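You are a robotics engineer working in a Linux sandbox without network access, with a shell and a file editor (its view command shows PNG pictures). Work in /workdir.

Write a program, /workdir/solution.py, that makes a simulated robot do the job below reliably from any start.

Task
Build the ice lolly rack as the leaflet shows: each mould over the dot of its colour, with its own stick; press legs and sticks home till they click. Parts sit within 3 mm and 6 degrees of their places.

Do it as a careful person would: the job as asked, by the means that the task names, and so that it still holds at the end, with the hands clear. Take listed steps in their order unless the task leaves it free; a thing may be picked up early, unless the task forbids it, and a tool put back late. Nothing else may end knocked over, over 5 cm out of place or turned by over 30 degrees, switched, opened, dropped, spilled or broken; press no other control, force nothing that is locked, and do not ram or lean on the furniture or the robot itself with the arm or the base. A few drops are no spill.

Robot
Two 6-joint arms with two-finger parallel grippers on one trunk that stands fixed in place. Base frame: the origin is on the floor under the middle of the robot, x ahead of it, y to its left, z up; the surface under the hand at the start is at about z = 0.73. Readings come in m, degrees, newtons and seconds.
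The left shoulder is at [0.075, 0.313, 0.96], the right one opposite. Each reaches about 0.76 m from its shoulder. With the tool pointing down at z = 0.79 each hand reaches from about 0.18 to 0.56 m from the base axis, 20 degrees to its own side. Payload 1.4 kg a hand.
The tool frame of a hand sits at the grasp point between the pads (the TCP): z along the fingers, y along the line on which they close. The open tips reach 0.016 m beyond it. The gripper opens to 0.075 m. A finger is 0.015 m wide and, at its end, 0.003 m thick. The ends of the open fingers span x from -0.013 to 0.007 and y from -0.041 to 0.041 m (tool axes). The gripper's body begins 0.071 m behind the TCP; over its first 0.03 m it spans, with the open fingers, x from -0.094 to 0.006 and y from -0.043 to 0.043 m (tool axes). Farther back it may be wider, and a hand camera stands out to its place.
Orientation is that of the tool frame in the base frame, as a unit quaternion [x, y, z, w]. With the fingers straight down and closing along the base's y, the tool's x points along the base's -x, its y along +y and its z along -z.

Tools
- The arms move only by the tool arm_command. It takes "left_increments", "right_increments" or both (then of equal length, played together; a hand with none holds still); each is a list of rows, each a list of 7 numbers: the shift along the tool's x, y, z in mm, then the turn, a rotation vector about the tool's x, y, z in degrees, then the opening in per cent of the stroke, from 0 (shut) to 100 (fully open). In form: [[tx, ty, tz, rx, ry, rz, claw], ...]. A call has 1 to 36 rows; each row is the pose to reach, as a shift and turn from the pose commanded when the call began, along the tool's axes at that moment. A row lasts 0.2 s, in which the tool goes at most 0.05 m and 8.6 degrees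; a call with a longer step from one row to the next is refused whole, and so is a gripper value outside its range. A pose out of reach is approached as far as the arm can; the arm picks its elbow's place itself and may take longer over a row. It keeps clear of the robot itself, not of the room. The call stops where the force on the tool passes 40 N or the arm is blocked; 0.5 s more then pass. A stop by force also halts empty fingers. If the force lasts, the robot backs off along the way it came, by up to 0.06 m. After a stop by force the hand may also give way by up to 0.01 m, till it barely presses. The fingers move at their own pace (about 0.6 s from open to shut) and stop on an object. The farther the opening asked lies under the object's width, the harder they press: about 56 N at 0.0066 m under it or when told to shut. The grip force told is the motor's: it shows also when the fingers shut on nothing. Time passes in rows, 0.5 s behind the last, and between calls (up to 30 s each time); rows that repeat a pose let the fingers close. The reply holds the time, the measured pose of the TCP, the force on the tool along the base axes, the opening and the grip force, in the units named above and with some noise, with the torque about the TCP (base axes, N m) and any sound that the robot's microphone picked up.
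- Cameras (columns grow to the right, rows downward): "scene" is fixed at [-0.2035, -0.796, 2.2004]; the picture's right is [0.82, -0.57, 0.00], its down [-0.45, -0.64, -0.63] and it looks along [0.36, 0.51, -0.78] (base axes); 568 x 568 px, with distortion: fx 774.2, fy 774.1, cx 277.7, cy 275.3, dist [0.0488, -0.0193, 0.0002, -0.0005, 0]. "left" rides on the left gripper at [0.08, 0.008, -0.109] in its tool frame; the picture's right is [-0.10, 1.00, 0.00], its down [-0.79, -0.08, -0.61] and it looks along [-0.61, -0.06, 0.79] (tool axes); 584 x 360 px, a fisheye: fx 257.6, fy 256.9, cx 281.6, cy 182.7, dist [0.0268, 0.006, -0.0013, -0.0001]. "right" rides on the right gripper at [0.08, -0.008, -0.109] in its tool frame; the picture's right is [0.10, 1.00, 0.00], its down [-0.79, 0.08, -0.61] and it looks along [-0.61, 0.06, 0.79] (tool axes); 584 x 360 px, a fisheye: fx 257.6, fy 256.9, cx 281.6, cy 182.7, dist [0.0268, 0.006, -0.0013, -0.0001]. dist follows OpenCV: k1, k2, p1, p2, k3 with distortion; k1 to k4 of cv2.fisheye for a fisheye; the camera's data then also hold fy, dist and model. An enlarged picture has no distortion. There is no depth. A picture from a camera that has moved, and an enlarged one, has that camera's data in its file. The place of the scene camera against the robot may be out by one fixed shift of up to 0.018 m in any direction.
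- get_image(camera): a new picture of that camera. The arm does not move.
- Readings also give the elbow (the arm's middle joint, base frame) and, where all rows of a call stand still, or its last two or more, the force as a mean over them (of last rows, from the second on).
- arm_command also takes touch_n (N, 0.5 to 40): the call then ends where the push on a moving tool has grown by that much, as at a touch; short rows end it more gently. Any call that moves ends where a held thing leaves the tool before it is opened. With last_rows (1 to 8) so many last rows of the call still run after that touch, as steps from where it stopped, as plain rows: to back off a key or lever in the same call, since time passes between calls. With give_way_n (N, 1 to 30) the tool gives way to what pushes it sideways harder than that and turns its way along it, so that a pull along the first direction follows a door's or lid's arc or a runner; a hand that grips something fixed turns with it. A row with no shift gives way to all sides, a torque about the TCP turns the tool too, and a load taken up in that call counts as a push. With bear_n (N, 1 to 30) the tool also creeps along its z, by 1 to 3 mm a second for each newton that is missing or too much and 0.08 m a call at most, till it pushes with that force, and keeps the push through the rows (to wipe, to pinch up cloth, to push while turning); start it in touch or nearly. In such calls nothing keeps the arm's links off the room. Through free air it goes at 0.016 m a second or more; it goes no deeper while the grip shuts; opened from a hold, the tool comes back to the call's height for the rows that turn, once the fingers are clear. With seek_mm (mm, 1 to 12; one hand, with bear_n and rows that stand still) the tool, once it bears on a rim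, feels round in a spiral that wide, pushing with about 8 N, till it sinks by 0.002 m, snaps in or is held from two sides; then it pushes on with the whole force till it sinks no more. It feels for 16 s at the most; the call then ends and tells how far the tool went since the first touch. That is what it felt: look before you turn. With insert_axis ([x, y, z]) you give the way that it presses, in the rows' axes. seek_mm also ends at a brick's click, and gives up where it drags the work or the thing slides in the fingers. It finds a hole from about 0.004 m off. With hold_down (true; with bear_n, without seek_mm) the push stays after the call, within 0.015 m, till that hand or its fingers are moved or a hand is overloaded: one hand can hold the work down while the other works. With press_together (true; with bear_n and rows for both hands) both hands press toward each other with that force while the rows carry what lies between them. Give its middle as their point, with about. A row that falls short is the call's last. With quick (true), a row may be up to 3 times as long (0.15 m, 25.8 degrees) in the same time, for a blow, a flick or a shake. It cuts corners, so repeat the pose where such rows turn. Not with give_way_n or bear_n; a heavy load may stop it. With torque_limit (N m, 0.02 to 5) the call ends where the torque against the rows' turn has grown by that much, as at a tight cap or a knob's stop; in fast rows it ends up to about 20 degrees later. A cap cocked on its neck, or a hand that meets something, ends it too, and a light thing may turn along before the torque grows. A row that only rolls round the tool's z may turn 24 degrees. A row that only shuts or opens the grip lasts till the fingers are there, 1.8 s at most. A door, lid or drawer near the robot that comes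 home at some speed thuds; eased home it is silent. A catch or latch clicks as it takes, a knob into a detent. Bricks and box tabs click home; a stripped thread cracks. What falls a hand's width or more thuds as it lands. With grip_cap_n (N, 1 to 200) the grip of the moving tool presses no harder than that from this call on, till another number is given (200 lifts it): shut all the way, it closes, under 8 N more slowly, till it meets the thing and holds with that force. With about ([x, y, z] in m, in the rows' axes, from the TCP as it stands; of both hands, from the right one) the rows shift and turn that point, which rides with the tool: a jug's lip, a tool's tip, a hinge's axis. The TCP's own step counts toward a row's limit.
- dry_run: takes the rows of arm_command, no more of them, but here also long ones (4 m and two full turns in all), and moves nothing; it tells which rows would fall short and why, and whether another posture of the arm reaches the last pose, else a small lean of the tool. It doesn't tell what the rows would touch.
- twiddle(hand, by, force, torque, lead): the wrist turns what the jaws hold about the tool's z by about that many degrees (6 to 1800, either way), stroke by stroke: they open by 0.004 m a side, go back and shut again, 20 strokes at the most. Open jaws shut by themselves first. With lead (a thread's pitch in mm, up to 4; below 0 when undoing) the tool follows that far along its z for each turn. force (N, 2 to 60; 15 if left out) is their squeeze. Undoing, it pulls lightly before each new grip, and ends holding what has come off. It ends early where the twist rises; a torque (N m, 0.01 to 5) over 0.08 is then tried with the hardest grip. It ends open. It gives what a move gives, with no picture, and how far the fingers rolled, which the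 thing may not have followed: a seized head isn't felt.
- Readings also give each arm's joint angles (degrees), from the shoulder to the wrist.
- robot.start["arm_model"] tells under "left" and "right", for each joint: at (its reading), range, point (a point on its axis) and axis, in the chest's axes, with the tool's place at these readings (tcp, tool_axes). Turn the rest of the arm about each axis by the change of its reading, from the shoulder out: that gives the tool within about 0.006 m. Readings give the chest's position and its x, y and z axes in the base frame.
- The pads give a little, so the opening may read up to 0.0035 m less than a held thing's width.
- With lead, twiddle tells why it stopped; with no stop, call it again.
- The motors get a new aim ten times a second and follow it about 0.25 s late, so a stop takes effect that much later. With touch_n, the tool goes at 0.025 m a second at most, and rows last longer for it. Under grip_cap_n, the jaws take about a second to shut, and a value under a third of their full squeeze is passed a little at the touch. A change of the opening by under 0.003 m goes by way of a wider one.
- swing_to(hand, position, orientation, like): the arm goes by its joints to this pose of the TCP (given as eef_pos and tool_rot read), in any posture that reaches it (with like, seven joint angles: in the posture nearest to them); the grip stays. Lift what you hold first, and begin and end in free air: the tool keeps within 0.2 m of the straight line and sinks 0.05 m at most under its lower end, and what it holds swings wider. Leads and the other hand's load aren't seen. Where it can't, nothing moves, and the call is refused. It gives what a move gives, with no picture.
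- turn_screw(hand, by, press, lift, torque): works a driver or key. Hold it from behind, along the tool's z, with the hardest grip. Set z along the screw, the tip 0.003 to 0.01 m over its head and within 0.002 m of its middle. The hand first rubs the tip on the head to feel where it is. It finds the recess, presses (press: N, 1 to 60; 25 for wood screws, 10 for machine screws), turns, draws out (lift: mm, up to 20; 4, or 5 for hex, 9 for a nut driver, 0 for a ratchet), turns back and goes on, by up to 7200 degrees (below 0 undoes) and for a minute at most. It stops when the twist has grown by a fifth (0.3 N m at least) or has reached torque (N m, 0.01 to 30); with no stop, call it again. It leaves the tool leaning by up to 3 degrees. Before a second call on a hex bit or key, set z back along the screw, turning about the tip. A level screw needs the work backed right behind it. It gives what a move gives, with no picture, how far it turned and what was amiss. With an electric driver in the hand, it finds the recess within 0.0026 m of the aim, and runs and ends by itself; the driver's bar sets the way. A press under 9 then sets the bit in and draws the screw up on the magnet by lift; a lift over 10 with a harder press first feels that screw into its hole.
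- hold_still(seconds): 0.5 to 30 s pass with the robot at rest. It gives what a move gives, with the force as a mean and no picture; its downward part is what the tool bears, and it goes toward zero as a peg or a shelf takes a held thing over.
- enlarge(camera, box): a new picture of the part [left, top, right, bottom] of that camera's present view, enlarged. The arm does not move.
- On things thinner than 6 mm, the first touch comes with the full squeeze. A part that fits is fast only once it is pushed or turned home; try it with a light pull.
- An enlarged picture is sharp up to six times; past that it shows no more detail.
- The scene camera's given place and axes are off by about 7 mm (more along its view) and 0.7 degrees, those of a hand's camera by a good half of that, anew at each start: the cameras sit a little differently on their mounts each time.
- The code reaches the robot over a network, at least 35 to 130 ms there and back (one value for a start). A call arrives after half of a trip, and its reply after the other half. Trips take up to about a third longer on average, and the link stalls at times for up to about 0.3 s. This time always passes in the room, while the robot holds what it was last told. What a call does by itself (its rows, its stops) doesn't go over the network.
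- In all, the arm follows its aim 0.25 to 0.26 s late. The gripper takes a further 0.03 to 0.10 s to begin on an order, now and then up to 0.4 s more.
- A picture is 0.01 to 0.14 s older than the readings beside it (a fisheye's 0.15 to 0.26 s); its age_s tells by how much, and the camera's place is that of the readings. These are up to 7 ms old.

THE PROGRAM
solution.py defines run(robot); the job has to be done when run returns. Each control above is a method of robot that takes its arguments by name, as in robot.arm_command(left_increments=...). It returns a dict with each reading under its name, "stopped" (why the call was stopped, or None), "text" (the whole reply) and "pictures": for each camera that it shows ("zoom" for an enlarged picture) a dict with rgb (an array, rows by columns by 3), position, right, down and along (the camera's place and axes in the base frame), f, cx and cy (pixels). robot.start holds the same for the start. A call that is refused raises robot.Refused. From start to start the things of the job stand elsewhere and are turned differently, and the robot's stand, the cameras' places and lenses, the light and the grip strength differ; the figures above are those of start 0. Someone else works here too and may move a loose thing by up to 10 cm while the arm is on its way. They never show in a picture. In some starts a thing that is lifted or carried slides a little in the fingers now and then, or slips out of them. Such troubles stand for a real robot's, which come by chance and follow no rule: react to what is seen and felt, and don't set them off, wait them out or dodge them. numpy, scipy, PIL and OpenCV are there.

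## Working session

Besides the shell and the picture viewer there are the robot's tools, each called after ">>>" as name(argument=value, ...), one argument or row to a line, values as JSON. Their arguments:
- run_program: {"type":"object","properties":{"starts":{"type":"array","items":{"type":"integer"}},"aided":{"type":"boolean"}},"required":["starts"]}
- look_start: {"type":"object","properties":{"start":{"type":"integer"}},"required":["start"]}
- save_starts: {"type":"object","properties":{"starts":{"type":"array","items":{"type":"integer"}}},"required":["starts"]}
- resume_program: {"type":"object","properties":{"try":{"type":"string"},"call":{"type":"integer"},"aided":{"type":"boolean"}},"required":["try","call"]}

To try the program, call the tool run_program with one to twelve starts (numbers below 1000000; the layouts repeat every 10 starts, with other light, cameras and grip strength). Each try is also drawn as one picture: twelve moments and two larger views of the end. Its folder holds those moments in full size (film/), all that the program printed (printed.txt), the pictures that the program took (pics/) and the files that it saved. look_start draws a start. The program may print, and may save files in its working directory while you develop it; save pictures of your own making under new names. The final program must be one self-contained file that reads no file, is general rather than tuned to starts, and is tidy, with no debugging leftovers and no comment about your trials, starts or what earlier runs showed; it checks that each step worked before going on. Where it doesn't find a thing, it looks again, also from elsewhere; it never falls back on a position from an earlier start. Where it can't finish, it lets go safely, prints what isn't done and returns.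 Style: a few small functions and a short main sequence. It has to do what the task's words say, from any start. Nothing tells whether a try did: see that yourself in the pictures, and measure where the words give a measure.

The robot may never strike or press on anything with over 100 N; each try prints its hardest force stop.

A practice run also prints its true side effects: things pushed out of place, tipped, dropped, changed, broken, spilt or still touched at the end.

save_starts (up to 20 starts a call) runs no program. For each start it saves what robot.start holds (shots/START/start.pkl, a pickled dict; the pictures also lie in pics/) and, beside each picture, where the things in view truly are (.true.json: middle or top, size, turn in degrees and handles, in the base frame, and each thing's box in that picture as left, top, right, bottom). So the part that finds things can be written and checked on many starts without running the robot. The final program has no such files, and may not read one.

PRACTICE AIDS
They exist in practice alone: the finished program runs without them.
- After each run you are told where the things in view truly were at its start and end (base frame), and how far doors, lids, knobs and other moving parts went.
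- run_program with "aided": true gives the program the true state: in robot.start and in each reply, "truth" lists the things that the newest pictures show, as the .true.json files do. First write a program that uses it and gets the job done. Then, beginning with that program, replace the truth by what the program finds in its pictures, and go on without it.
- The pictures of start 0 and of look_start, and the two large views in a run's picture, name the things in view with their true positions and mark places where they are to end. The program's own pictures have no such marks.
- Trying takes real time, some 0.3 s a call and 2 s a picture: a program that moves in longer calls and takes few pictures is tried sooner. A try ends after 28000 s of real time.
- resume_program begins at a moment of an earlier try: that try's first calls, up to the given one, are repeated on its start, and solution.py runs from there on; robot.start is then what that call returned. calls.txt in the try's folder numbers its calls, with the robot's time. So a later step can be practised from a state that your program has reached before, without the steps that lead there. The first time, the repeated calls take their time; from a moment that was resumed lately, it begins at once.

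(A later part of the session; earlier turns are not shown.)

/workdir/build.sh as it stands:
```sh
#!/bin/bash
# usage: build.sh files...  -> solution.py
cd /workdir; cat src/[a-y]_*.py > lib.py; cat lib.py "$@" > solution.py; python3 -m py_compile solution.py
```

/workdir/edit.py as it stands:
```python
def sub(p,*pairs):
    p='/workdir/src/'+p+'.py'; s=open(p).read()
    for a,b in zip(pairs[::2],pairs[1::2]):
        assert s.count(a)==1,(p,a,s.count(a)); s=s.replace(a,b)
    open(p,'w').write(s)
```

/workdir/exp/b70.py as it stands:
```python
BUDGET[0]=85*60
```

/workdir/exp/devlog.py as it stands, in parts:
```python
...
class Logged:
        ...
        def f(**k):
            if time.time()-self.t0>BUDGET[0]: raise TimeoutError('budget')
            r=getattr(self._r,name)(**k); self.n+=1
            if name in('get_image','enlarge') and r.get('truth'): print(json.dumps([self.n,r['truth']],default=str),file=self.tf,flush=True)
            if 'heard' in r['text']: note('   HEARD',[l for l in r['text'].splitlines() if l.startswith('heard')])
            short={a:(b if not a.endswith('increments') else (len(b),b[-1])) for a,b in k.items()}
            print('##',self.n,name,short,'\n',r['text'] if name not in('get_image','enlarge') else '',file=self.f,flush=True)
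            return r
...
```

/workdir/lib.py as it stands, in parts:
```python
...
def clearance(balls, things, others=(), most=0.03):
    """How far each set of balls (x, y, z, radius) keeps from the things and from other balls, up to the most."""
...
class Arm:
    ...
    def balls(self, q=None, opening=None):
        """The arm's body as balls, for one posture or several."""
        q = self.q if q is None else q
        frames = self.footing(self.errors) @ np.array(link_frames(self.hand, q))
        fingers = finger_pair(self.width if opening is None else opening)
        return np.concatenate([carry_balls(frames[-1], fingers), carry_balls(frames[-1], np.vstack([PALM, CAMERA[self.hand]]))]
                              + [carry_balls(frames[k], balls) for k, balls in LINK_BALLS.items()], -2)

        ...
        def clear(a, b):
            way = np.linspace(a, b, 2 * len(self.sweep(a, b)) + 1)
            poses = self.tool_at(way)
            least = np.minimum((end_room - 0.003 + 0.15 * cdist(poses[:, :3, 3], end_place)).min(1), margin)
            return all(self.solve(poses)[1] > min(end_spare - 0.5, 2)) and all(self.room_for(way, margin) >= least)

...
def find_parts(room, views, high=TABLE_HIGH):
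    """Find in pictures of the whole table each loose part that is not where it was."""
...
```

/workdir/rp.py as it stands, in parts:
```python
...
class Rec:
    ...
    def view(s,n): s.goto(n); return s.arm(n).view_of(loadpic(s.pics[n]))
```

```bash
cd /workdir; cat src/b_view.py src/c_shape.py src/e_fit.py
```

```text
# ---------------------------------------------------------------- pictures

OCTAGON = spin(2, np.arange(0, 360, 45))[:, :2, 0]


def camera_of(picture):
    u, _, vt = np.linalg.svd(np.array([picture[k] for k in ("right", "down", "along")]).T)
    return pose(picture["position"], u @ vt)


def sample(image, pixels):
    pixels = pixels.astype(np.float32)
    return cv2.remap(image, pixels[..., 0], pixels[..., 1], cv2.INTER_LINEAR, borderMode=cv2.BORDER_REPLICATE)


class View:
    """A picture with its lens, the pose of its camera, and the depth of the robot's own body in it."""

    def __init__(self, picture, T, balls=(), white=230):
        self.rgb, self.T, self.white, self.maps = picture["rgb"], T, white, {}
        self.size = np.array(self.rgb.shape[1::-1])
        self.f = np.array([picture["f"], picture.get("fy", picture["f"])])
        self.centre = np.array([picture["cx"], picture["cy"]])
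        self.dist = picture["dist"] if picture.get("model") == "fisheye" else None
        self.smooth = cv2.GaussianBlur(self.rgb.astype(np.float32), (0, 0), 0.8)
        self.depth = self.depth_of(balls)

    def depth_of(self, balls):
        depth, balls = np.full(self.size[::-1], 9, np.float32), carry_balls(inv(self.T), np.reshape(balls, (-1, 4)))
        for ball in balls[np.argsort(-length(balls[:, :3]))]:
            across = unit(np.cross(ball[:3], (1, 0.01, 0)))
            rim = ball[:3] + (1.3 * ball[3] + 0.002) * OCTAGON @ [across, np.cross(unit(ball[:3]), across)]
            if rim[:, 2].min() > 0.015:
                cv2.fillConvexPoly(depth, np.rint(self.lens(rim)).astype(np.int32), float(length(ball[:3]) - 0.015))
        return depth

    def lens(self, p):
        """Pixels of points given in the camera's frame."""
        if self.dist is None:
            return p[..., :2] / np.maximum(p[..., 2:], 1e-4) * self.f + self.centre
        k, r = self.dist, np.maximum(np.hypot(p[..., 0], p[..., 1]), 1e-9)
        t = np.minimum(np.arctan2(r, p[..., 2]), 1.7)
        s = t * t
        return p[..., :2] * (t * (1 + s * (k[0] + s * (k[1] + s * (k[2] + s * k[3])))) / r)[..., None] * self.f + self.centre

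    def pixels(self, points):
        return self.lens(carry(inv(self.T), points))

    def shows(self, points, pixels):
        """Which points lie in the picture and not behind the robot."""
        held = pixels.clip(4, self.size - 5)
        column, row = np.moveaxis(held.astype(int), -1, 0)
        return (held == pixels).all(-1) & (length(points - self.T[:3, 3]) < self.depth[row, column])

    def without(self, things, but=None):
        """This picture with the things blotted out, but for pixels with a certain look."""
        view, mask = copy.copy(self), np.zeros(self.depth.shape, np.uint8)
        for T, shape in things:
            for solid in shape.solids:
                corners = carry(inv(self.T) @ T, solid.corners)
                corners = corners[corners[:, 2] > 0.2 * length(corners)]
                if len(corners):
                    cv2.fillConvexPoly(mask, cv2.convexHull(np.rint(self.lens(corners)).astype(np.int32)), 1)
        view.depth = np.where(mask & (self.likeness(but) < 0.4 if but else 1), 0, self.depth)
        return view

    def likeness(self, look):
        """How much each pixel looks like that colour or material, from 0 to 1."""
        if look not in self.maps:
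            self.maps[look] = likeness(self.smooth / self.white, look).astype(np.float32)
        return self.maps[look]


def ramp(value, low, high):
    return ((value - low) / (high - low)).clip(0, 1)


def likeness(rgb, look):
    if look == "white":
        return rgb.min(2).clip(0, 1)
    hue, saturation, value = cv2.split(cv2.cvtColor(rgb, cv2.COLOR_RGB2HSV))
    if look == "grey":
        return ramp(saturation, 0.36, 0.08) * ramp(value, 1.4, 0.5) * ramp(value, 0.04, 0.1)
    dull, lowest, highest = COLOURS[look]
    hue = (hue - lowest[0] + 180) % 360 + lowest[0] - 180
    low, high = (np.interp(saturation, (0.3, 0.52, 0.7, 1), bound) for bound in (lowest, highest))
    return ramp(np.minimum(hue - low, high - hue), -2, 1) * ramp(saturation, 0.7 * dull, 1.2 * dull) * ramp(value, 0.03, 0.08)


# The least saturation of each colour, and its lowest and highest hue at the saturations 0.3, 0.52, 0.7 and 1.
COLOURS = {"red": (0.3, (-14, -12, -10, -8), (8, 13, 12, 6)), "orange": (0.28, (14, 16, 15, 9), (24, 24, 32, 29)),
           "yellow": (0.36, (44, 37, 35, 33), (62, 60, 58, 55)), "green": (0.2, (62, 66, 80, 90), (150, 150, 150, 150)),
           "blue": (0.3, (216, 213, 212, 212), (250, 242, 242, 242)), "purple": (0.17, (256, 254, 254, 254), (345, 310, 300, 300))}


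# ---------------------------------------------------------------- shapes (sizes in mm, frames in m)

BEVELS = unit(np.array([(x, y, z) for x in (-1, 0, 1) for y in (-1, 0, 1) for z in (-1, 0, 1) if x or y or z], float))


def ring(size, radius, z, at=(0, 0), like=None):
    """Points round a level rectangle with round corners, and their outward directions."""
    counts = [int(np.clip((s - 2 * radius) / (2.0 if s < 100 else 4.0), 2, 80)) for s in like or size]
    points, outward = [], []
    for k in range(4):
        out, along = np.rint(spin(2, 90 * k)[:3, :2].T)
        reach, half, n = size[k % 2] / 2, size[1 - k % 2] / 2 - radius, counts[1 - k % 2]
        for s in (np.arange(n) + 0.5) / n * 2 - 1:
            points.append(out * reach + along * half * s)
            outward.append(out)
        for a in np.radians([0, 22.5, 45, 67.5, 90]):
            outward.append(out * np.cos(a) + along * np.sin(a))
            points.append(out * (reach - radius) + along * half + outward[-1] * radius)
    return (np.array(points) + (*at, z)) / 1000, np.array(outward)


class Block:
    """A convex solid between two level rectangles with round corners."""

    def __init__(self, z0, z1, size, top=None, radius=0.5, at=(0, 0)):
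        self.low, self.out = ring(size, radius, z0, at)
        self.high = ring(top or size, radius, z1, at, like=size)[0]
        self.along = np.cross(Z, self.out)
        self.side = unit(np.cross(self.along, self.high - self.low))
        self.corners = np.vstack([self.low, self.high])
        self.normals = np.unique(np.vstack([self.side, BEVELS]).round(4), axis=0)
        self.offsets = (self.corners @ self.normals.T).max(0)
        self.box = np.array([(x, y, z) for x in (0, 1) for y in (0, 1) for z in (0, 1)]) \
            * np.ptp(self.corners, axis=0) + self.corners.min(0)

    def distance(self, points):
        return (points @ self.normals.T - self.offsets).max(-1)

    def crossed(self, eye, points, grow=0.0, beyond=1.0):
        """Which of the lines from the eye to the points (or so many times as far) pass through the solid."""
        start = (self.offsets + grow - self.normals @ eye)[:, None]
        rate = self.normals @ (points - eye).T
        t = start / np.where(np.abs(rate) < 1e-12, 1e-12, rate)
        return np.where(rate < 0, t, 0).max(0) < np.minimum(np.where(rate >= 0, t, beyond).min(0), beyond)

    def edges(self, eye):
        """Points on the outline seen from the eye, with the outline's direction and its outward side."""
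        facing = ((eye - self.low) * self.side).sum(1) > 0
        found = []
        for rim, up in ((self.high, Z), (self.low, -Z)):
            pick = facing != ((eye - rim[0]) @ up > 0)
            found.append((rim[pick], self.along[pick], self.side[pick] + up))
        count = int((self.high[0, 2] - self.low[0, 2]) / 0.002)
        share = (np.arange(count) + 0.5)[:, None] / max(1, count)
        for i in np.flatnonzero(facing != np.roll(facing, 1)):
            rise = self.high[i] - self.low[i]
            found.append((self.low[i] + share * rise, share * 0 + unit(rise), share * 0 + self.side[i] + self.side[i - 1]))
        return [np.vstack(column) for column in zip(*found)]

    def skin(self):
        """Points on the solid's sides, with their outward directions."""
        count = int((self.high[0, 2] - self.low[0, 2]) / 0.007) + 2
        return np.linspace(self.low, self.high, count).reshape(-1, 3), np.tile(self.out, (count, 1))


def box(x, y, z):
    return Block(*z, (x[1] - x[0], y[1] - y[0]), at=(np.mean(x), np.mean(y)))


def thinned(points, spacing):
    """The indices of one point in each cell of a grid."""
    return np.unique(np.rint(points / spacing), axis=0, return_index=True)[1]


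class Shape:
    """A thing made of solids. If it has rims, those of its top face are what is looked for in pictures from above."""

    def __init__(self, solids, rims=(), holes=()):
        self.solids = solids
        self.corners = np.vstack([s.corners for s in solids])
        self.middle = (self.corners.min(0) + self.corners.max(0)) / 2
        self.radius = length(self.corners - self.middle).max()
        self.balls = np.insert(self.skin(0.007)[0], 3, 0, axis=1)
        self.rim = [np.vstack(column) for column in zip(*(list(rims) + [(p, -n) for p, n in holes]))]

    def points(self, T, wider=0.0):
        """Points on the skin of the shape at the pose T, or so much farther out."""
        points = self.balls[:, :3]
        return carry(T, points + wider * unit(points - self.middle))

    def distance(self, points):
        return np.min([solid.distance(points) for solid in self.solids], 0)

    def skin(self, spacing):
        points, out = (np.vstack(column) for column in zip(*(solid.skin() for solid in self.solids)))
        keep = thinned(points, spacing)
        return points[keep], out[keep]

    def edges(self, eye):
        if self.rim and eye[2] > self.middle[2]:
            points, out = self.rim
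            keep = eye[2] - points[:, 2] > 0.12 * length(eye - points)
            return points[keep], np.cross(Z, out[keep]), out[keep]
        found = []
        for solid in self.solids:
            points, along, out = solid.edges(eye)
            free = np.ones(len(points), bool)
            for other in self.solids:
                if other is not solid:
                    free &= ~other.crossed(eye, points, 0.0003, 9)
            found.append((points[free], along[free], out[free]))
        return [np.vstack(column) for column in zip(*found)]


def solids_near(things, low, high):
    """The solids of the things, a list of (pose, shape), that reach into a box; each with its own box."""
    for T, shape in things:
        for solid in shape.solids:
            corners = carry(T, solid.box)
            if (corners.min(0) < high).all() and (corners.max(0) > low).all():
                yield inv(T), solid, corners.min(0), corners.max(0)


def clearance(balls, things, others=(), most=0.03):
    """How far each set of balls (x, y, z, radius) keeps from the things and from other balls, up to the most."""
    flat = balls.reshape(-1, 4)
    centre, reach = flat[:, :3], flat[:, 3:] + most
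    lows, highs, free = (centre - reach).T.copy(), (centre + reach).T.copy(), np.full(len(flat), most)

    def within(low, high):
        return np.flatnonzero(((highs > low[:, None]) & (lows < high[:, None])).all(0))

    for back, solid, low, high in solids_near(things, lows.min(1), highs.max(1)):
        i = within(low, high)
        free[i] = np.minimum(free[i], solid.distance(carry(back, centre[i])) - flat[i, 3])
    for k in range(0, len(others), 25):
        group = others[k:k + 25]
        i = within((group[:, :3] - group[:, 3:]).min(0), (group[:, :3] + group[:, 3:]).max(0))
        free[i] = np.minimum(free[i], (cdist(centre[i], group[:, :3]) - group[:, 3]).min(1) - flat[i, 3])
    return free.reshape(balls.shape[:-1]).min(-1)


def hidden(things, eye, points, grow=0.0015):
    """Which points lie behind one of the things."""
    behind = np.zeros(len(points), bool)
    span = np.vstack([points, eye])
    for back, solid, _, _ in solids_near(things, span.min(0), span.max(0)):
        behind |= solid.crossed(carry(back, eye), carry(back, points), grow)
    return behind


def shaded(balls, eye, points):
    """Which points lie behind one of the balls."""
    ways = points - eye
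    share = ((balls[:, :3] - eye) @ ways.T / (ways ** 2).sum(1)).clip(0, 1)
    return (length(eye + share[..., None] * ways - balls[:, None, :3]) < balls[:, 3:] + 0.002).any(0)


# ---------------------------------------------------------------- fitting shapes to pictures

def outline(view, shape, T, things=()):
    """The shape's edge points in this picture (in the room, in pixels, their normals) and how many more are covered."""
    eye = view.T[:3, 3]
    points, along, out = shape.edges(carry(inv(T), eye))
    points = carry(T, points)
    keep = view.shows(points, view.pixels(points))
    covered = hidden(things, eye, points[keep])
    keep[keep] = ~covered
    points, along, out = points[keep], along[keep] @ T[:3, :3].T, out[keep] @ T[:3, :3].T
    pixels = view.pixels(points)
    normal = unit(view.pixels(points + 1e-4 * along) - pixels)[:, ::-1] * (1, -1)
    normal *= np.sign(((view.pixels(points + 1e-4 * out) - pixels) * normal).sum(1, keepdims=True))
    return points, pixels, normal, covered.sum()


def nearest_edges(view, look, pixels, normal, reach):
    """How far along each normal the picture has an edge with that look on its inner side, and if it has one."""
    steps = np.arange(-reach - 2, reach + 3)
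    line = pixels[:, None] + steps[:, None] * normal[:, None]
    rgb, like = sample(view.smooth, line), sample(view.likeness(look), line)
    slope = np.linalg.norm(rgb[:, 3:-1] - rgb[:, 1:-3], axis=2)
    drop = (like[:, :-4] - like[:, 4:]).clip(0)
    if look == "grey":
        drop += 0.3 * like[:, :-4] * ramp(slope, 5, 20)
    score = np.sqrt(slope) * drop * np.exp(-0.7 * (steps[2:-2] / reach) ** 2)
    peak = (slope[:, 1:-1] >= slope[:, :-2]) & (slope[:, 1:-1] > slope[:, 2:])
    k, i = np.argmax(score[:, 1:-1] * peak, 1) + 1, np.arange(len(pixels))
    before, top, after = slope[i, k - 1], slope[i, k], slope[i, k + 1]
    offset = k - reach + 0.5 * (after - before) / np.maximum(2 * top - before - after, 1e-3)
    return offset, peak[i, k - 1] & (top > 5) & (drop[i, k] > 0.08)


class Match(NamedTuple):
    """A pose, the share of the outline that pictures show there, its covariance in mm and degrees, and the pictures' shifts."""
    pose: np.ndarray
    score: float
    doubt: np.ndarray = np.eye(6) * 1e4
    shifts: np.ndarray = ()

    def blur(self, points):
        """How unsure the worst of some points in the room is."""
        moves = (carry(self.pose @ SMALL_STEPS @ inv(self.pose), points) - points) / 0.01
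        return np.sqrt(np.einsum("ipk,ij,jpk->p", moves, self.doubt, moves).max())


SMALL_STEPS = np.array([nudge(step) for step in 0.01 * np.eye(6)])
CAMERA_DOUBT, OUTLINE_DOUBT = 0.0006, 0.0007


def fit(shape, look, T, views, spread, reach=0.006, things=()):
    """Move the pose T till the shape's outline lies on the edges in the pictures, each of which may shift a little.

    spread is how far it may be off: mm and degrees along and about its own axes, or a covariance.
    """
    scales = np.array([view.f[0] / length(carry(T, shape.middle) - view.T[:3, 3]) for view in views])
    prior = block_diag(inv(np.diag(np.square(spread, dtype=float)) if np.ndim(spread) == 1 else spread),
                       np.diag(np.repeat(CAMERA_DOUBT * scales, 2) ** -2))
    start, shifts = T, np.zeros((len(views), 2))
    for width in (reach, reach, reach / 2, reach / 2, reach / 4, reach / 4, 0, 0):
        rows, seen, met = [], 0, 0
        for view, scale, shift, which in zip(views, scales, shifts, np.eye(len(views))):
            points, pixels, normal, covered = outline(view, shape, T, things)
            seen += len(points) + (0.02 if shape.rim else 0.2) * covered
            if len(points) < 10:
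                continue
            span = int(np.clip(max(width, 2 * OUTLINE_DOUBT) * scale, 3, 60))
            offset, found = nearest_edges(view, look, pixels + shift, normal, span)
            slope = ((view.pixels(carry(T @ SMALL_STEPS @ inv(T), points)) - pixels) * normal).sum(2).T / 0.01
            noise = np.full(len(offset), max(span / 4, 0.6))
            rows.append(np.c_[slope, np.kron(which, normal), offset, noise][found])
            met += (found & (np.abs(offset) < max(1.0, OUTLINE_DOUBT * scale))).sum()
        if sum(map(len, rows)) < 10:
            return Match(start, 0.0)
        J, miss, noise = np.split(np.vstack(rows), [-2, -1], axis=1)
        drift, step = np.r_[step_of(inv(start) @ T), shifts.ravel()], np.zeros(len(prior))
        for _ in range(5):
            weight = 0.15 / (noise ** 2 + (miss - J @ step[:, None]) ** 2)
            doubt = inv(J.T @ (J * weight) + prior)
            step = doubt @ ((J * weight * miss).sum(0) - prior @ drift)
        T, shifts = T @ nudge(step[:6]), shifts + step[6:].reshape(-1, 2)
    return Match(T, met / seen, doubt[:6, :6], shifts)


def evidence(look, views, grid):
    """How much each point of a grid has that look, on average over the pictures that show it."""
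    flat = grid.reshape(grid.shape[0], -1, 3)
    total, count = 0, 0.2
    for view in views:
        pixels = view.pixels(flat)
        shown = view.shows(flat, pixels)
        total, count = total + shown * sample(view.likeness(look), pixels), count + shown
    return (total / count).reshape(grid.shape[:3])


def lattice(low, high, cell):
    return np.stack(np.meshgrid(*(np.arange(a, b + cell / 2, cell) for a, b in zip(low, high)), indexing="ij"), -1)


def hot_spots(look, views, low, high, count):
    """The places in a box round which most has that look."""
    grid = lattice(low, high, 0.008)
    volume = evidence(look, views, grid) ** 3
    heat = ndimage.gaussian_filter(volume, 1) - ndimage.gaussian_filter(volume, (4, 4, 1))
    peaks = (heat == ndimage.maximum_filter(heat, 9)) & (heat > 0.003)
    if len(grid) > 20:
        peaks[[0, -1]] = False
    return grid[peaks][np.argsort(-heat[peaks])[:count]]


def guesses(shape, look, views, turns, low, high, count, things=(), cell=0.005):
    """The poses, with the shape's middle in a box and one of the turns, that suit the pictures best."""
    if shape.rim:
        points, out = (column[thinned(shape.rim[0], 0.014)] for column in shape.rim)
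    else:
        points, out = shape.skin(shape.radius / 5)
    halo = points + 0.006 * out
    probes = np.vstack([points - 0.003 * out, halo if shape.rim else halo[shape.distance(halo) > 0.004]])
    weights = np.where(np.arange(len(probes)) < len(points), 1 / len(points), -0.7 / (len(probes) - len(points)))
    turns = turns @ pose(-shape.middle)
    offsets = np.rint(carry(turns, probes) / cell).astype(int)
    before, after = offsets.min((0, 1)).clip(None, 0), offsets.max((0, 1)).clip(0)
    spots = lattice((0, 0, 0), np.rint(np.subtract(high, low) / cell), 1).reshape(-1, 3).astype(int)
    volume = evidence(look, views, lattice(before, spots[-1] + after, 1) * cell + low).astype(np.float32)
    stride = np.array(volume.strides) // volume.itemsize
    volume, index = volume.ravel(), (spots - before) @ stride
    keep = np.argsort(-ndimage.uniform_filter(volume[index].reshape(spots[-1] + 1), 3).ravel())
    keep = keep if shape.rim else keep[:int(4e7 / offsets[..., 0].size)]
    spots, index = spots[keep], index[keep]
    scores = np.array([weights.astype(np.float32) @ volume[index + steps[:, None]] for steps in offsets @ stride])
    best = np.unravel_index(np.argsort(-scores.ravel())[:4000], scores.shape)
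    poses, found = shifted(turns[best[0]], spots[best[1]] * cell + low), []
    if things:
        hover = clearance(carry_balls(poses, shape.balls), things, most=0.01)
        poses = poses[(hover > -0.0085) & (hover < 0.008)]
    while len(poses) and len(found) < count:
        found.append(poses[0])
        marks = carry(poses, shape.solids[0].box)
        apart = [length(marks[:, order] - marks[0]).max(1) for order in (range(8), (6, 7, 4, 5, 2, 3, 0, 1))]
        poses = poses[np.minimum(*apart) > 0.018]
    return found


def best_fit(shape, look, starts, views, spread, things=(), reaches=(0.008,), enough=0.9):
    """The best of the fits from several first guesses."""
    best = Match(None, -1.0)
    for T in starts:
        for reach in reaches:
            best = better(best, fit(shape, look, T, views, spread, reach, things))
            if best.score > enough:
                return best
    return best


def better(first, second):
    return second if second.score > first.score else first
```

```bash
cd /workdir; cat src/a_geom.py
```

```text
import contextlib
import copy
import functools
from itertools import chain, islice
from typing import NamedTuple

import cv2
import numpy as np
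from scipy import ndimage
from scipy.linalg import block_diag
from scipy.optimize import least_squares, linear_sum_assignment
from scipy.spatial.distance import cdist
from scipy.spatial.transform import Rotation

# ---------------------------------------------------------------- poses

X, Y, Z = np.eye(3)


def length(v):
    return np.linalg.norm(v, axis=-1)


def unit(v):
    return v / np.maximum(length(v), 1e-12)[..., None]


def pose(shift=(0, 0, 0), turn=(0, 0, 0)):
    """A 4x4 pose from a shift and a rotation (a matrix, or a rotation vector in degrees)."""
    T = np.eye(4)
    turn = np.asarray(turn, float)
    T[:3, :3] = turn if turn.ndim == 2 else cv2.Rodrigues(np.radians(turn))[0]
    T[:3, 3] = shift
    return T


def inv(T):
    return np.linalg.inv(T)


def carry(T, points):
    """The points moved by the pose T, or by each of a stack of poses."""
    points = np.asarray(points, float)
    if T.ndim == 2:
        return points @ T[:3, :3].T + T[:3, 3]
    return points @ np.swapaxes(T[..., :3, :3], -1, -2) + T[..., None, :3, 3]


def turn_of(T):
    """The rotation vector of a pose, in degrees."""
    return Rotation.from_matrix(T[..., :3, :3]).as_rotvec(degrees=True)


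def nudge(step):
    """The pose for a step of three shifts in mm and three turns in degrees."""
    return pose(np.asarray(step[:3]) / 1000, step[3:])


def step_of(T):
    return np.concatenate([T[..., :3, 3] * 1000, turn_of(T)], -1)


def shifted(T, by):
    """The pose T shifted along the room's axes."""
    move = np.zeros(np.shape(by)[:-1] + (4, 4))
    move[..., :3, 3] = by
    return T + move


def gap(A, B):
    """Distance and angle between two poses."""
    D = inv(A) @ B
    return length(D[..., :3, 3]), length(turn_of(D))


def line(A, B, step=0.01, degrees=3):
    """Poses along the straight way from A to B, without A."""
    far, angle = gap(A, B)
    count = int(max(far / step, angle / degrees)) + 1
    return np.array([A @ nudge(step_of(inv(A) @ B) * (k + 1) / count) for k in range(count)])


def spin(axis, degrees):
    """Poses that turn about the x, y or z axis (0, 1, 2)."""
    a = np.radians(np.asarray(degrees, float))
    T = np.broadcast_to(np.eye(4), a.shape + (4, 4)).copy()
    i, j = (axis + 1) % 3, (axis + 2) % 3
    T[..., i, i] = T[..., j, j] = np.cos(a)
    T[..., j, i] = np.sin(a)
    T[..., i, j] = -np.sin(a)
    return T


# ---------------------------------------------------------------- the arms

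SIDE = {"left": 1, "right": -1}
SHOULDER = {hand: np.array([0.06, 0.3 * side, 0.96]) for hand, side in SIDE.items()}
JOINT_MIN = np.array([-148, -88, 2, -88, -88, -118.0])
JOINT_MAX = np.array([148, 118, 160, 88, 88, 118.0])
UPPER_ARM, FOREARM, WRIST = 0.264, np.array([0.245, 0, 0.06]), 0.074
WRIST_TO_TCP, TCP_TO_CAMERA = np.array([0.044, 0, 0.1663]), np.array([0.088, 0, -0.121])
LINK_WEIGHTS = [(0, (0, 0, 0)), (1.4, (0, 0, 0.13)), (1.0, (0.12, 0, 0.05)), (0.45, (0.02, 0, -0.05)),
                (0.35, (0, 0, -0.02)), (0.8, (0.01, 0, 0.08))]
JOINT_AXES = (Z, Y, Y, Y, -X, Z)
JOINT_GIVE = np.degrees(1 / np.array([80, 80, 80, 10, 10, 10]))
POINTING_DOWN = np.diag([-1.0, 1, -1, 1])


def joints_of(hand, reply):
    """The six joint angles, with the same signs for both arms."""
    a, s = reply[hand + "_joint angles"], -SIDE[hand]
    return np.array([s * a[0], a[1], a[3], a[4], s * (a[5] - 90), s * a[6]])


def link_frames(hand, q):
    """The frames of the six joints and of the tool."""
    q = np.asarray(q, float)
    f1 = pose(SHOULDER[hand]) @ spin(2, q[..., 0])
    f2 = f1 @ pose((0.02, 0, 0)) @ spin(1, q[..., 1])
    f3 = f2 @ pose((0, 0, UPPER_ARM)) @ spin(1, q[..., 2] - 90)
    f4 = f3 @ pose(FOREARM) @ spin(1, q[..., 3] - 90)
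    f5 = f4 @ pose((0, 0, -WRIST)) @ spin(0, -q[..., 4])
    f6 = f5 @ POINTING_DOWN @ spin(2, q[..., 5])
    return f1, f2, f3, f4, f5, f6, f6 @ pose(WRIST_TO_TCP)


def forward(hand, q):
    return link_frames(hand, q)[-1]


def inverse(hand, T, offsets=np.zeros(6)):
    """The joint angles for tool poses, and the degrees they keep from their ends (under 0: no reach)."""
    w = T[..., :3, 3] - T[..., :3, :3] @ WRIST_TO_TCP - SHOULDER[hand]
    q1 = np.degrees(np.arctan2(w[..., 1], w[..., 0]))
    M = spin(2, -q1) @ T
    q5 = -np.degrees(np.arcsin(np.clip(M[..., 1, 2], -1, 1)))
    pitch = np.arctan2(-M[..., 0, 2], -M[..., 2, 2])
    N = POINTING_DOWN @ spin(0, q5) @ spin(1, -np.degrees(pitch)) @ M
    q6 = np.degrees(np.arctan2(N[..., 1, 0], N[..., 0, 0]))
    r = np.hypot(w[..., 0], w[..., 1]) - 0.02 + WRIST * np.sin(pitch)
    h = w[..., 2] + WRIST * np.cos(pitch)
    fore = np.linalg.norm(FOREARM)
    c = (r * r + h * h - UPPER_ARM ** 2 - fore ** 2) / (2 * UPPER_ARM * fore)
    bend = np.arccos(np.clip(c, -1, 1))
    q2 = np.degrees(np.arctan2(r, h) - np.arctan2(fore * np.sin(bend), UPPER_ARM + fore * np.cos(bend)))
    q3 = np.degrees(bend + np.arctan2(FOREARM[2], FOREARM[0]))
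    q4 = (np.degrees(pitch) - q2 - q3) % 360 - 180
    q = np.stack([q1, q2, q3, q4, q5, q6], -1)
    camera = (spin(1, -q2) @ pose((-0.02, 0, 0)) @ spin(2, -q1) @ shifted(T, -SHOULDER[hand]) @ (*TCP_TO_CAMERA, 1))[..., :3]
    from_upper_arm = length(camera - camera.clip((0, 0, -0.07), (0, 0, UPPER_ARM)))
    spare = np.min([np.minimum(q - offsets - JOINT_MIN, JOINT_MAX - q + offsets).min(-1),
                    np.degrees(bend) - offsets[2] - 8, (from_upper_arm - 0.07) / 0.003], 0)
    return q, np.where(c < 1, spare, -10 - 100 * (c - 1))


def tool_of(hand, reply):
    return pose(reply[hand + "_eef_pos"], Rotation.from_quat(reply[hand + "_tool_rot"]).as_matrix())


def push_torques(hand, q, point, force):
    """The joint torques with which a point in the tool's frame pushes with a force."""
    frames = link_frames(hand, q)
    at = frames[-1][..., :3, :3] @ point + frames[-1][..., :3, 3]
    return np.stack([(np.cross(at - F[..., :3, 3], force) * (F[..., :3, :3] @ axis)).sum(-1)
                     for F, axis in zip(frames, JOINT_AXES)], -1)


def weight_torques(hand, q):
    """The torque of the arm's own weight on each joint."""
    frames, torques, mass, moment = link_frames(hand, q), [], 0, 0
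    for F, axis, (kg, middle) in list(zip(frames, JOINT_AXES, LINK_WEIGHTS))[::-1]:
        mass, moment = mass + kg, moment + kg * (F[..., :3, :3] @ middle + F[..., :3, 3])
        torques.append((np.cross(moment - mass * F[..., :3, 3], -9.81 * Z) * (F[..., :3, :3] @ axis)).sum(-1))
    return np.stack(torques[::-1], -1)
```

```bash
cd /workdir; cat dev2.py rp.py edit.py; cat ev.sh lg.sh; ls runs | tail -14; ls runs/023_start56 | head -20; tail -5 runs/023_start56/log.txt | cut -c1-200; cat runs/023_start56/printed.txt | tail -5; du -sh runs; df -h /workdir | tail -1; free -m
```

```text
from dev import *
import lib, io, re, time
exec(open('/workdir/exp/devlog.py').read().split("def restore")[0].replace("LOG=open('log.txt','w')","LOG=sys.stdout"))
exec("def restore"+open('/workdir/exp/devlog.py').read().split("def restore")[1].split("_run=run")[0])
class R0:
    Refused=RuntimeError; n=0; t0=0
def state(run,pat,k=0):
    f=sorted(glob.glob(f'/workdir/runs/{run}/state_*{pat}*.pkl'))[k]; return restore(R0(),f)
"""views of a recorded run, rebuilt with the run's calibration"""
from dev2 import *
from t21 import parse
class Rec:
    def __init__(s,run):
        s.run=run; s.room=state(run,'surveyed'); s.R={d['n']:d for d in parse(f'/workdir/runs/{run}/replies.txt')}
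        pics=[p for p in sorted(glob.glob(f'/workdir/runs/{run}/pics/*.png'),key=lambda p:int(os.path.basename(p).split('_')[0])) if not os.path.basename(p).startswith('000')]
        s.pics=dict(zip([n for n,d in s.R.items() if d['name'] in('get_image','enlarge')],pics))
    def goto(s,n):
        while 'left_eef_pos' not in s.R[n]: n-=1
        s.room.reply=s.R[n]
        for a in s.room.arms: a.aim=tool_of(a.hand,s.R[n]); a.swivel=a.read[0]
    def arm(s,n): return s.room.arms[s.R[n]['args']['camera']=='right']
    def view(s,n): s.goto(n); return s.arm(n).view_of(loadpic(s.pics[n]))
def sub(p,*pairs):
    p='/workdir/src/'+p+'.py'; s=open(p).read()
    for a,b in zip(pairs[::2],pairs[1::2]):
        assert s.count(a)==1,(p,a,s.count(a)); s=s.replace(a,b)
    open(p,'w').write(s)
#!/bin/bash
# ev.sh run : one-line event list
grep -E "=====|TROUBLE|HEARD|STOPPED" runs/$1/log.txt | awk '{$2="";$3="";$4=""; printf "%s|", $0}' | sed -E "s/ +/ /g; s/heard: //g; s/HEARD //g; s/===== //g; s/[]['#]//g; s/TROUBLE the /!/g; s/ mould/M/g; s/ stick/S/g; s/ 0\|/|/g; s/does not sit in its place/nosit/g; s/is caught on something/caught/g; s/snap/+/g; s/pop/-/g; s/, //g" | cut -c1-${2:-2500}; echo
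#!/bin/bash
# lg.sh run from to : compact log
awk -v a=$2 -v b=$3 '{n=substr($1,2)+0; if(n>=a&&n<=b){$2="";$3="";$4=""; print}}' runs/$1/log.txt | sed -E 's/np.float64//g; s/([0-9]\.[0-9]{2})[0-9]+/\1/g; s/ +/ /g' | awk '{k=$0; sub(/\[[0-9][0-9][0-9]\]$/,"",k); if(k!=p) print; p=k}' | cut -c1-${4:-130}
022_start46
022_start47
023_start50
023_start51
023_start52
023_start53
023_start54
023_start55
023_start56
023_start57
023_start58
023_start59
023_start61
023_start68
calls.txt
film
film.png
log.txt
pics
printed.txt
replies.txt
solution.py
truth.jsonl
#96 t152 r218 c6 sight right 0.9812 [ 0.58 -1.04  0.01 -0.08  0.23 -0.16] 
#99 t158 r227 c6 sight right 0.9708 [-0.57  0.58 -0.27 -0.22  0.17 -0.09] 
#103 t166 r236 c7 sight right 0.9882 [ 0.47 -0.21 -0.19  0.06  0.39  0.05] 
#107 t174 r247 c7 sight right 0.9984 [-0.57 -0.75 -0.33 -0.03  0.32 -0.07] 
#110 t179 r254 c7 sight right 0.9956 [-1.33  0.76 -0.22 -0.06  0.02  0.16] 
3.4G	runs
/dev/vda        252G  4.9G   77G   6% /
               total        used        free      shared  buff/cache   available
Mem:            3984         383        3345          13         499        3601
Swap:              0           0           0
```

```bash
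cd /workdir; cat fake.py; cat t50.py
```

```text
"""offline kinematic stand-in: perception stubbed, planning real"""
import sys, os, time, pickle, traceback
sys.path.insert(0,'/workdir')
import lib
from dev import *
T0=time.time()
class Fake:
    Refused=RuntimeError
    def __init__(s,start,room): s.start=start; s.room=room; s.n=0; s.t=0; s.aim={h:tool_of(h,start) for h in SIDE}; s.open={h:.075 for h in SIDE}; s.stop={h:0 for h in SIDE}; s.pics=0; s.text=''
    def reply(s):
        r=dict(stopped=None,text=s.text,t=s.t); s.text=''
        for h,T in s.aim.items():
            q,sp=inverse(h,T); sg=-SIDE[h]
            if sp<-2: print('   !!! joint limit',h,q,sp)
            r[h+'_eef_pos']=T[:3,3]; r[h+'_tool_rot']=Rotation.from_matrix(T[:3,:3]).as_quat(); r[h+'_opening']=max(s.open[h],s.stop[h]); r[h+'_force']=np.zeros(3)
            r[h+'_joint angles']=[sg*q[0],q[1],0,q[2],q[3],90+sg*q[4],sg*q[5]]
        s.n+=1; return r
    def arm_command(s,**k):
        for h in SIDE:
            rows=k.get(h+'_increments')
            if rows:
                P=np.array([np.eye(4)]+[nudge(r[:6]) for r in rows]); far,ang=gap(P[:-1],P[1:])
                assert far.max()<=.05 and ang.max()<=8.6 and len(rows)<=36,(far,ang)
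                s.aim[h]=s.aim[h]@P[-1]; s.open[h]=rows[-1][6]/100*.075; s.t+=.2*len(rows)+.65
                if s.open[h]>s.stop[h]+.002 and s.open[h]>0 and getattr(s,'held',{}).get(h): s.stop[h]=0; s.held[h]=False
        return s.reply()
    def hold_still(s,seconds): s.t+=seconds+.15; return s.reply()
def note(*a,view=None,draw=()):
    f=lambda x: '%.4g'%x if isinstance(x,float) else str(x)
    if a[0]=='  press on': R.snaps+=1
    if a[0] in('in hand','watch','onto','pre-grasp','sits','inspect','gripped'): return
    print('#%d t%.0f c%.0f'%(R.robot.n,R.robot.t,time.time()-T0),*map(f,a),flush=True)
def show(tag,arm):
    if tag.startswith('press') and not arm.load.clicked: arm.room.snaps+=arm.load.kind.clicks*(arm.room.random.random()>MISS)
MISS=float(os.environ.get('MISS',0))
lib.note=note; lib.show=show; lib.dump=lambda *a:None
def look(self,points=None):
    self.room.call('hold_still',seconds=.5); self.room.robot.pics+=1; self.room.robot.n+=1
    v=View.__new__(View); v.T=self.camera_at(self.read,self.errors); v.size=np.array([584,360]); v.f=self.fisheye.f; v.centre=self.fisheye.centre; v.dist=self.fisheye.dist; return v
Arm.look=look
lib.fit=lambda shape,look,T,views,*a,**k:Match(T,.95,np.eye(6)*1e-2 if len(views)>1 else np.eye(6)*9)
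lib.guesses=lambda *a,**k:[]
def push(self,T,point,force,rows):
    if force[2]<-.9 and self.load: T=held_at(self,np.zeros(3))
    self.follow(np.linspace(self.q,self.solve(T)[0],rows+1)[1:])
Arm.push=push
_grasp=lib.grasp
def grasp(arm,part,grip,width,*a):
    _so=arm.set_opening
    def so(o,**k):
        if o==0: R.robot.stop[arm.hand]=width-.001; R.robot.held[arm.hand]=True
        _so(o,**k)
    arm.set_opening=so
    try: return _grasp(arm,part,grip,width,*a)
    finally: del arm.set_opening
lib.grasp=grasp
def setup(i):
    global R
    room=load(i); room.views=None; F=pickle.load(open(f'/workdir/v/found{i}.pkl','rb'))
    room.steps=leaflet_steps(list(COLOURS)); room.parts=sum(room.steps,[])
    for p,k in zip(room.parts[1:],(13,14,15,12,*range(12))):
        T=shifted(F[k],.001*Z); h=clearance(carry_balls(T[None],p.shape.balls),room.fixed)[0]; p.pose=shifted(T,-Z*min(h,0)); p.score=.9
    room.robot=Fake(room.robot.start,room); room.robot.held={}; room.reply=room.robot.reply(); R=room
    return room
if __name__=='__main__':
  for i in map(int,sys.argv[1:]):
    room=setup(i); print('LAYOUT',i); T0=time.time()
    try: build(room,room.steps)
    except Exception: traceback.print_exc(file=sys.stdout)
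    print('END',i,[p.name for p in room.parts if not p.done],'calls',room.robot.n,'pics',room.robot.pics,'t',round(room.robot.t),'cpu',round(time.time()-T0),flush=True)
import glob,re,sys
for f in sorted(glob.glob(f'runs/{sys.argv[1]}_*/log.txt')):
    cur=None; out=''; snd=''
    for l in open(f):
        if '=====' in l:
            if out: print(out)
            cur='stick' in l; out=''; name=f[-10:-8]+l.split()[-3][:2]
        if not cur: continue
        if 'HEARD' in l: snd+=l.count('snap')*'+'+l.count('pop')*'-'
        m=re.search(r' (press ([\d.]+)|lowered|relaxed) \[\s*(\S+)\s+(\S+)\s+(\S+)\s*\] h',l)
        if m:
            x,y,z=map(float,m.groups()[2:])
            if m.group(1)=='lowered': out=out+name+' ' ; snd=''
            if m.group(2) is None and m.group(1)=='lowered' or 24<z<36 and abs(x)+abs(y)<3 and not snd: last=''; continue
            out+='%s:%.0f%s%s '%((m.group(2) or 'R').split('.')[0],z,'(%.0f,%.0f)'%(x,y) if max(abs(x),abs(y))>1.5 else '',snd); snd=''
        m=re.search(r'sits \w+ stick (\S+) \[\s*(\S+)\s+(\S+)\s+(\S+)',l)
        if m and out and '=>' not in out: out+='=> %.2f %.0f %.0f %.1f'%tuple(map(float,m.groups()))
    if out: print(out)
```

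```bash
cd /workdir; export OMP_NUM_THREADS=1; cat > t51.py <<'E'
from rp import *
import resource, tracemalloc
run=sys.argv[1]
r=Rec(run); room=r.room
rss=lambda: resource.getrusage(resource.RUSAGE_SELF).ru_maxrss//1024
print('start',rss())
ns=[n for n,d in r.R.items() if d['name']=='get_image' and n<=room.robot.n][1:]
views=[r.view(n) for n in ns]; print(len(views),rss())
for p in room.parts[1:]: p.pose,p.score=None,0
lib.note=lambda *a,**k:None
t=time.time()
import lib
for name in ('hot_spots','guesses','fit','clearance','evidence'):
    def wrap(f,name=name):
        def g(*a,**k):
            b=rss(); x=f(*a,**k)
            if rss()>b+5: print(name,b,rss())
            return x
        return g
    setattr(lib,name,wrap(getattr(lib,name)))
find_parts(room,views); print(time.time()-t,rss())
print([(part.name, round(float(part.score), 2)) for part in room.parts])
for p in room.parts[1:5]+room.parts[-1:]:
    p.kind.grips; print(p.name,rss())
E
python3 t51.py 023_start55; ls runs/023_start56/pics | wc -l; tail -3 runs/023_start56/calls.txt runs/023_start61/calls.txt runs/023_start68/calls.txt | cut -c1-150
```

```text
start 106
21 197
clearance 263 305
guesses 247 305
clearance 305 393
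guesses 305 393
clearance 393 399
guesses 393 399
clearance 404 438
guesses 404 438
clearance 438 475
guesses 438 475
clearance 475 597
guesses 475 597
clearance 597 606
guesses 597 606
clearance 606 612
guesses 606 612
clearance 612 644
guesses 612 644
clearance 644 771
guesses 644 771
45.61841154098511 771
[('base', 1.0), ('pan', 0.84), ('leg', 0.84), ('leg', 0.84), ('plate', 0.98), ('red mould', 0.8), ('orange mould', 0.7), ('yellow mould', 0.73), ('green mould', 0.69), ('blue mould', 0.75), ('purple mould', 0.76), ('red stick', 0.9), ('orange stick', 0.78), ('yellow stick', 0.73), ('green stick', 0.41), ('blue stick', 0.89), ('purple stick', 0.87)]
pan 771
leg 771
leg 771
plate 771
purple stick 771
94tail: option used in invalid context -- 3
```

```bash
cd /workdir; export OMP_NUM_THREADS=1; cat > /tmp/e1.py <<'E'
from edit import sub
sub('c_shape','''    flat = balls.reshape(-1, 4)
    centre, reach''','''    if balls.size > 200000:
        return np.concatenate([clearance(half, things, others, most) for half in np.array_split(balls, 2)])
    flat = balls.reshape(-1, 4)
    centre, reach''')
E
PYTHONPATH=. python3 /tmp/e1.py; ./build.sh exp/devlog.py exp/b70.py; python3 t51.py 023_start55
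```

```text
start 106
21 197
guesses 244 263
guesses 263 271
guesses 271 286
guesses 286 303
guesses 303 320
guesses 320 337
guesses 337 354
guesses 354 370
guesses 370 383
guesses 383 445
guesses 445 469
44.098456144332886 469
[('base', 1.0), ('pan', 0.84), ('leg', 0.84), ('leg', 0.84), ('plate', 0.98), ('red mould', 0.8), ('orange mould', 0.7), ('yellow mould', 0.73), ('green mould', 0.69), ('blue mould', 0.75), ('purple mould', 0.76), ('red stick', 0.9), ('orange stick', 0.78), ('yellow stick', 0.73), ('green stick', 0.41), ('blue stick', 0.89), ('purple stick', 0.87)]
pan 781
leg 781
leg 781
plate 781
purple stick 781
```

```bash
cd /workdir; export OMP_NUM_THREADS=1; cat > /tmp/e1.py <<'E'
from edit import sub
sub('b_view','''            self.maps[look] = likeness''','''            self.maps.clear()
            self.maps[look] = likeness''')
sub('i_plan','''        axis, flip, u, z, angle, roll, yaw = numbers.T
''','''        if len(numbers) > 1500:
            return map(np.concatenate, zip(*map(self.make, np.array_split(numbers, 2))))
        axis, flip, u, z, angle, roll, yaw = numbers.T
''')
E
PYTHONPATH=. python3 /tmp/e1.py; ./build.sh exp/devlog.py exp/b70.py; python3 t51.py 023_start55
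```

```text
start 107
21 198
guesses 244 268
guesses 268 274
guesses 277 289
guesses 289 301
guesses 302 344
guesses 344 359
45.73730778694153 359
[('base', 1.0), ('pan', 0.84), ('leg', 0.84), ('leg', 0.84), ('plate', 0.98), ('red mould', 0.8), ('orange mould', 0.7), ('yellow mould', 0.73), ('green mould', 0.69), ('blue mould', 0.75), ('purple mould', 0.76), ('red stick', 0.9), ('orange stick', 0.78), ('yellow stick', 0.73), ('green stick', 0.41), ('blue stick', 0.89), ('purple stick', 0.87)]
pan 359
leg 359
leg 359
plate 359
purple stick 359
```

```bash
cd /workdir; python3 t50.py 023 | cut -c1-210
```

```text
50re 4:24 5:17 5:13 5:8 5:4 5:1+ R:1 => 0.65 2 -1 1.9
50ye 1:37 7:22-- 7:17++ 7:13-- 7:6 7:2+++ R:2-- => 0.72 0 -4 -0.7
50gr 4:26- 5:24+ 7:16 7:10+ 7:6 7:1+ R:1 => 0.72 1 -1 -0.0
50bl 2:21- 2:22(2,-0) 4:16- 4:13+ 5:8 5:6 7:1++- 7:1+- R:0- => 0.70 2 3 -0.4
50pu 1:23(2,1)+ 1:18(2,1)- 1:12(2,1) 1:7(2,1) 1:5(2,1) 2:4(2,1) 4:4(2,1) 5:4(3,1) 7:-0(2,1)++ 7:-0(2,1) R:0(2,1) => 0.73 2 1 -0.1
50or 4:26(0,-3) 5:20(1,-2) 5:15(1,-2)+ 5:9(0,-2) 5:4(1,-2) 5:2(0,-2)+ 7:1- R:0(0,-2) => 0.68 1 2 -0.0
51ye 1:24(-3,1) 1:24(-2,1)-- 2:23(-2,1) 4:22 5:18+ 5:15+ 7:9 7:4(-2,0)+ 7:4(-2,0) 9:4- 10:5- 12:5 R:3(-2,1) => 0.69 2 1 4.1
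51gr 1:22(-4,-3) 1:12(-4,-2) 1:5 1:5 2:4 4:4 5:1+ R:1 => 0.72 0 -1 0.6
51bl 1:34-- 4:27+ 5:25- 7:15 7:7 7:2+ 7:2 R:2 => 0.67 -3 3 0.2
51pu 2:28+ 2:27- 4:22(1,-2)+ 4:18(1,-2) 4:16 5:15(1,-2) 7:8(0,-2)- 7:3(1,-2)++ 7:3(1,-2)- 9:4(2,-2) 10:4(2,-2) 12:4(2,-1)+ R:2(1,-2)- => 0.61 1 0 0.1
51re 1:32(3,0) 1:31(3,0) 2:27(3,0) 2:27(3,0)+ 4:24(3,0) 4:22(3,0) 5:17(4,0) 5:14(4,0) 5:10(4,0) 5:5(3,0) 5:2(3,0)+ 7:1(3,1) R:1(3,1) => 0.74 3 1 -0.5
51or 1:36 1:35- 2:33+ 5:28(-2,-1)+ 7:22-- 7:7(-7,4) R:8(-8,4)+ => 0.47 -3 3 9.0
52re 7:26(1,-2) 9:16(0,-2) 9:7(-0,-2) 9:1(-0,-2)+ R:2 => 0.71 -2 -2 1.3
52or 9:14(-1,-2)-- 9:7(-6,4)++ 9:6(-5,4)-- 10:6(-4,3) 12:6(-3,2) R:8(-3,3) => 0.78 -4 4 6.6
52gr 1:28(-4,1) 1:21(-5,2) 1:15(-4,1) 1:10(-4,2) 1:7(-3,-0) 1:6(-2,-1)- 2:7(-0,-2)+ 4:7(-0,-2)- 5:6(-1,-2)++ 7:6(-1,-3) 9:6(-1,-3) 10:6(-1,-3)- 12:5(-2,-3)- R:7+ => 0.40 -0 1 4.5
52bl 1:32- 2:27+ 5:24- 5:20+ 5:17(2,1) 5:13 5:11 7:2- 7:1+++ 9:1 R:1 => 0.68 2 -0 1.6
52ye 2:30(2,-2) 2:28(2,-1) 4:28(2,-2) 5:27(2,-2) 7:26(2,-2) 9:15(-1,-2)-- 9:6(-4,0) 9:6(-2,0)+ 10:1(-2,-0)+- 10:1(-2,-0) R:4 => 0.56 5 1 0.2
52pu 4:26(1,-2)+ 5:26(1,-2)- 7:16(-1,-3) 7:6(-2,-2) 7:0(-2,-2)++ 7:-0(-2,-2) R:0- => 0.78 1 -0 0.3
53re 5:18 5:13 5:8 5:3 5:2+ R:1 => 0.74 1 0 1.8
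53or 7:19 7:13 7:6(-2,0) 7:6(-2,0) 9:7(-2,-0) 10:7(-2,-1) 12:7(-2,-0) R:7(-3,0) => 0.73 3 -1 3.4
53ye 1:39(1,2) 2:39(1,3) 7:12(-3,-3)-- 7:12 9:12 10:12 12:12 R:11(2,-0)++ => 0.53 -0 2 2.8
53gr 7:20-- 7:14++ 7:7-- 7:1+++ R:1-- => 0.69 -1 -0 0.2
53bl 4:27(2,0)++ 5:23 5:20 5:16 5:14 7:4 7:2+ R:1 => 0.73 0 -0 0.2
53pu 1:34-- 2:29+ 2:28- 7:16 7:5(-0,-2) 7:1+ 7:1 R:0 => 0.59 -2 0 0.9
54re 7:23 7:8(-8,3) R:8(-8,4) => 0.48 -6 3 6.3
54or 5:25- 7:20++ 7:14 7:7 7:2 7:0+ 9:0 R:0 => 0.72 -0 3 -2.6
54ye 7:21 7:17 7:11- 7:5 7:2++ 7:2 R:1 => 0.79 5 3 0.1
54gr 7:17 7:11 7:3-- 7:0+++ 9:1 R:0 => 0.78 -2 0 -0.6
54bl 2:27(1,-2) 2:27(1,-2) 4:27(1,-2) 5:26(2,-2) 7:14(-1,-3)-- 7:5(-1,-2) 7:1(-1,-2)+ 7:1(-1,-2) R:0 => 0.75 -0 0 -0.1
54pu 1:34+ 2:31- 7:22 7:6(-5,4)+ 7:6(-3,3)- 9:7(-3,2)+ 10:6(-2,1)- 12:7(-2,1)+ R:6(-3,3)+- => 0.64 -5 5 8.1
55re 2:27-- 5:25+ 7:16- 7:1(-1,3)+ 7:1(-2,1) R:1(-2,1)+ => 0.64 -1 1 0.6
55or 1:29(2,-1)+ 2:23(2,-1) 2:23(2,-1) 4:19(2,-1) 4:16(2,-1) 5:11(2,-1) 5:6(2,-1) 5:6(2,-1) 7:1++- 7:1+- R:1+ => 0.72 1 -5 3.6
55ye 4:27-- 5:26+ 7:19- 7:13+ 7:6- 7:1+ 7:1 R:1(-2,2) => 0.69 -1 2 0.4
55bl 1:28(2,1) 2:25(2,1) 4:8(-3,-2) 4:4 4:3 5:1(0,2)++ 7:1- R:0(-0,2) => 0.55 -0 1 0.4
55gr 1:35- 2:28+ 4:27- 7:19(0,2) 7:14++ 7:7-- 7:5 9:0+ 9:1 R:1(-0,2) => 0.67 -1 1 0.8
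55pu 7:20(2,-1) 7:12 7:3(1,-2) 7:2+ 9:2 R:2 => 0.59 -0 -2 0.4
57re 5:19 5:15 5:9 5:4 5:1+ R:1 => 0.72 1 -1 0.7
57or 7:20 7:14 7:8(2,0) 7:3 7:1+ R:2 => 0.72 2 3 2.1
57ye 5:21(1,-2) 5:16(1,-2) 5:13(1,-2) 5:9(1,-2) 5:5(1,-2) 5:2(1,-2)+ R:2(1,-2) => 0.68 2 -2 1.7
57gr 5:20 5:15 5:11 5:6 5:2+ R:2 => 0.65 3 3 2.5
57bl 1:22 1:13 1:7 1:5-- 2:5(1,2) 4:4(1,2) 5:2(2,1)+ 7:1(2,1) R:1(2,1) => 0.58 1 -1 0.8
57pu 1:30(3,-1) 1:28(3,-1) 2:26(3,-1)+ 4:23(3,-1) 5:18(3,-2)- 5:14(2,-2)+ 5:11(2,-2) 5:7(3,-2) 5:5(3,-2) 7:1(2,-2)+ 7:1(2,-2) R:1(2,-1) => 0.76 1 -0 0.4
58re 1:16(-2,2) 1:7(-2,1) 1:7(-2,-2)-- 2:7(-1,-4) 4:6(-2,-4) 5:5(-1,-4) 7:1(1,-2)++ 7:1(1,-2) R:1(-0,-3)- => 0.76 -1 1 0.7
58or 2:29+ 7:21 7:16 7:11 7:7 7:2+ 7:2+- R:1+ => 0.76 -1 2 -0.5
58ye 7:17 7:11 7:6 7:1+ R:1 => 0.75 0 -0 0.2
58gr 7:22 7:8(-5,4) 7:8(-3,4)-- 9:8(-2,3) 10:8(-1,3) 12:8(-1,3)+ R:8(-2,3)+- => 0.77 -0 2 4.8
58pu 7:18-- 7:11 7:3 7:0+ 9:1 R:0(-2,2) => 0.68 -2 -0 -0.6
58bl 5:25+ 7:12(-1,-2)- 7:2(-2,-2)+++ 7:2 R:1 => 0.74 3 0 -0.8
59re 7:18 7:12 7:4 7:0+ R:1 => 0.69 -0 -1 1.6
59or 5:22 5:18 5:15 5:11 5:7 5:2+ R:2 => 0.65 1 2 0.2
59ye 7:22 7:17 7:12 7:7 7:3+ R:3 => 0.71 1 -1 3.6
59gr 1:26(-1,-3) 1:20(-1,-2) 1:13(-1,-2) 1:8(-0,-2) 1:8(-0,-2) 2:8 4:8 5:6 7:2+- 7:2+ R:2- => 0.60 -1 -1 2.1
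59bl 2:22- 2:18- 2:13 2:10 2:6 2:6 4:6 5:5 7:1+ 7:1 R:1 => 0.65 2 2 1.7
59pu 7:17+ 7:10- 7:7 9:3+ 9:3+ R:2(-0,2)- => 0.64 -2 3 2.2
```

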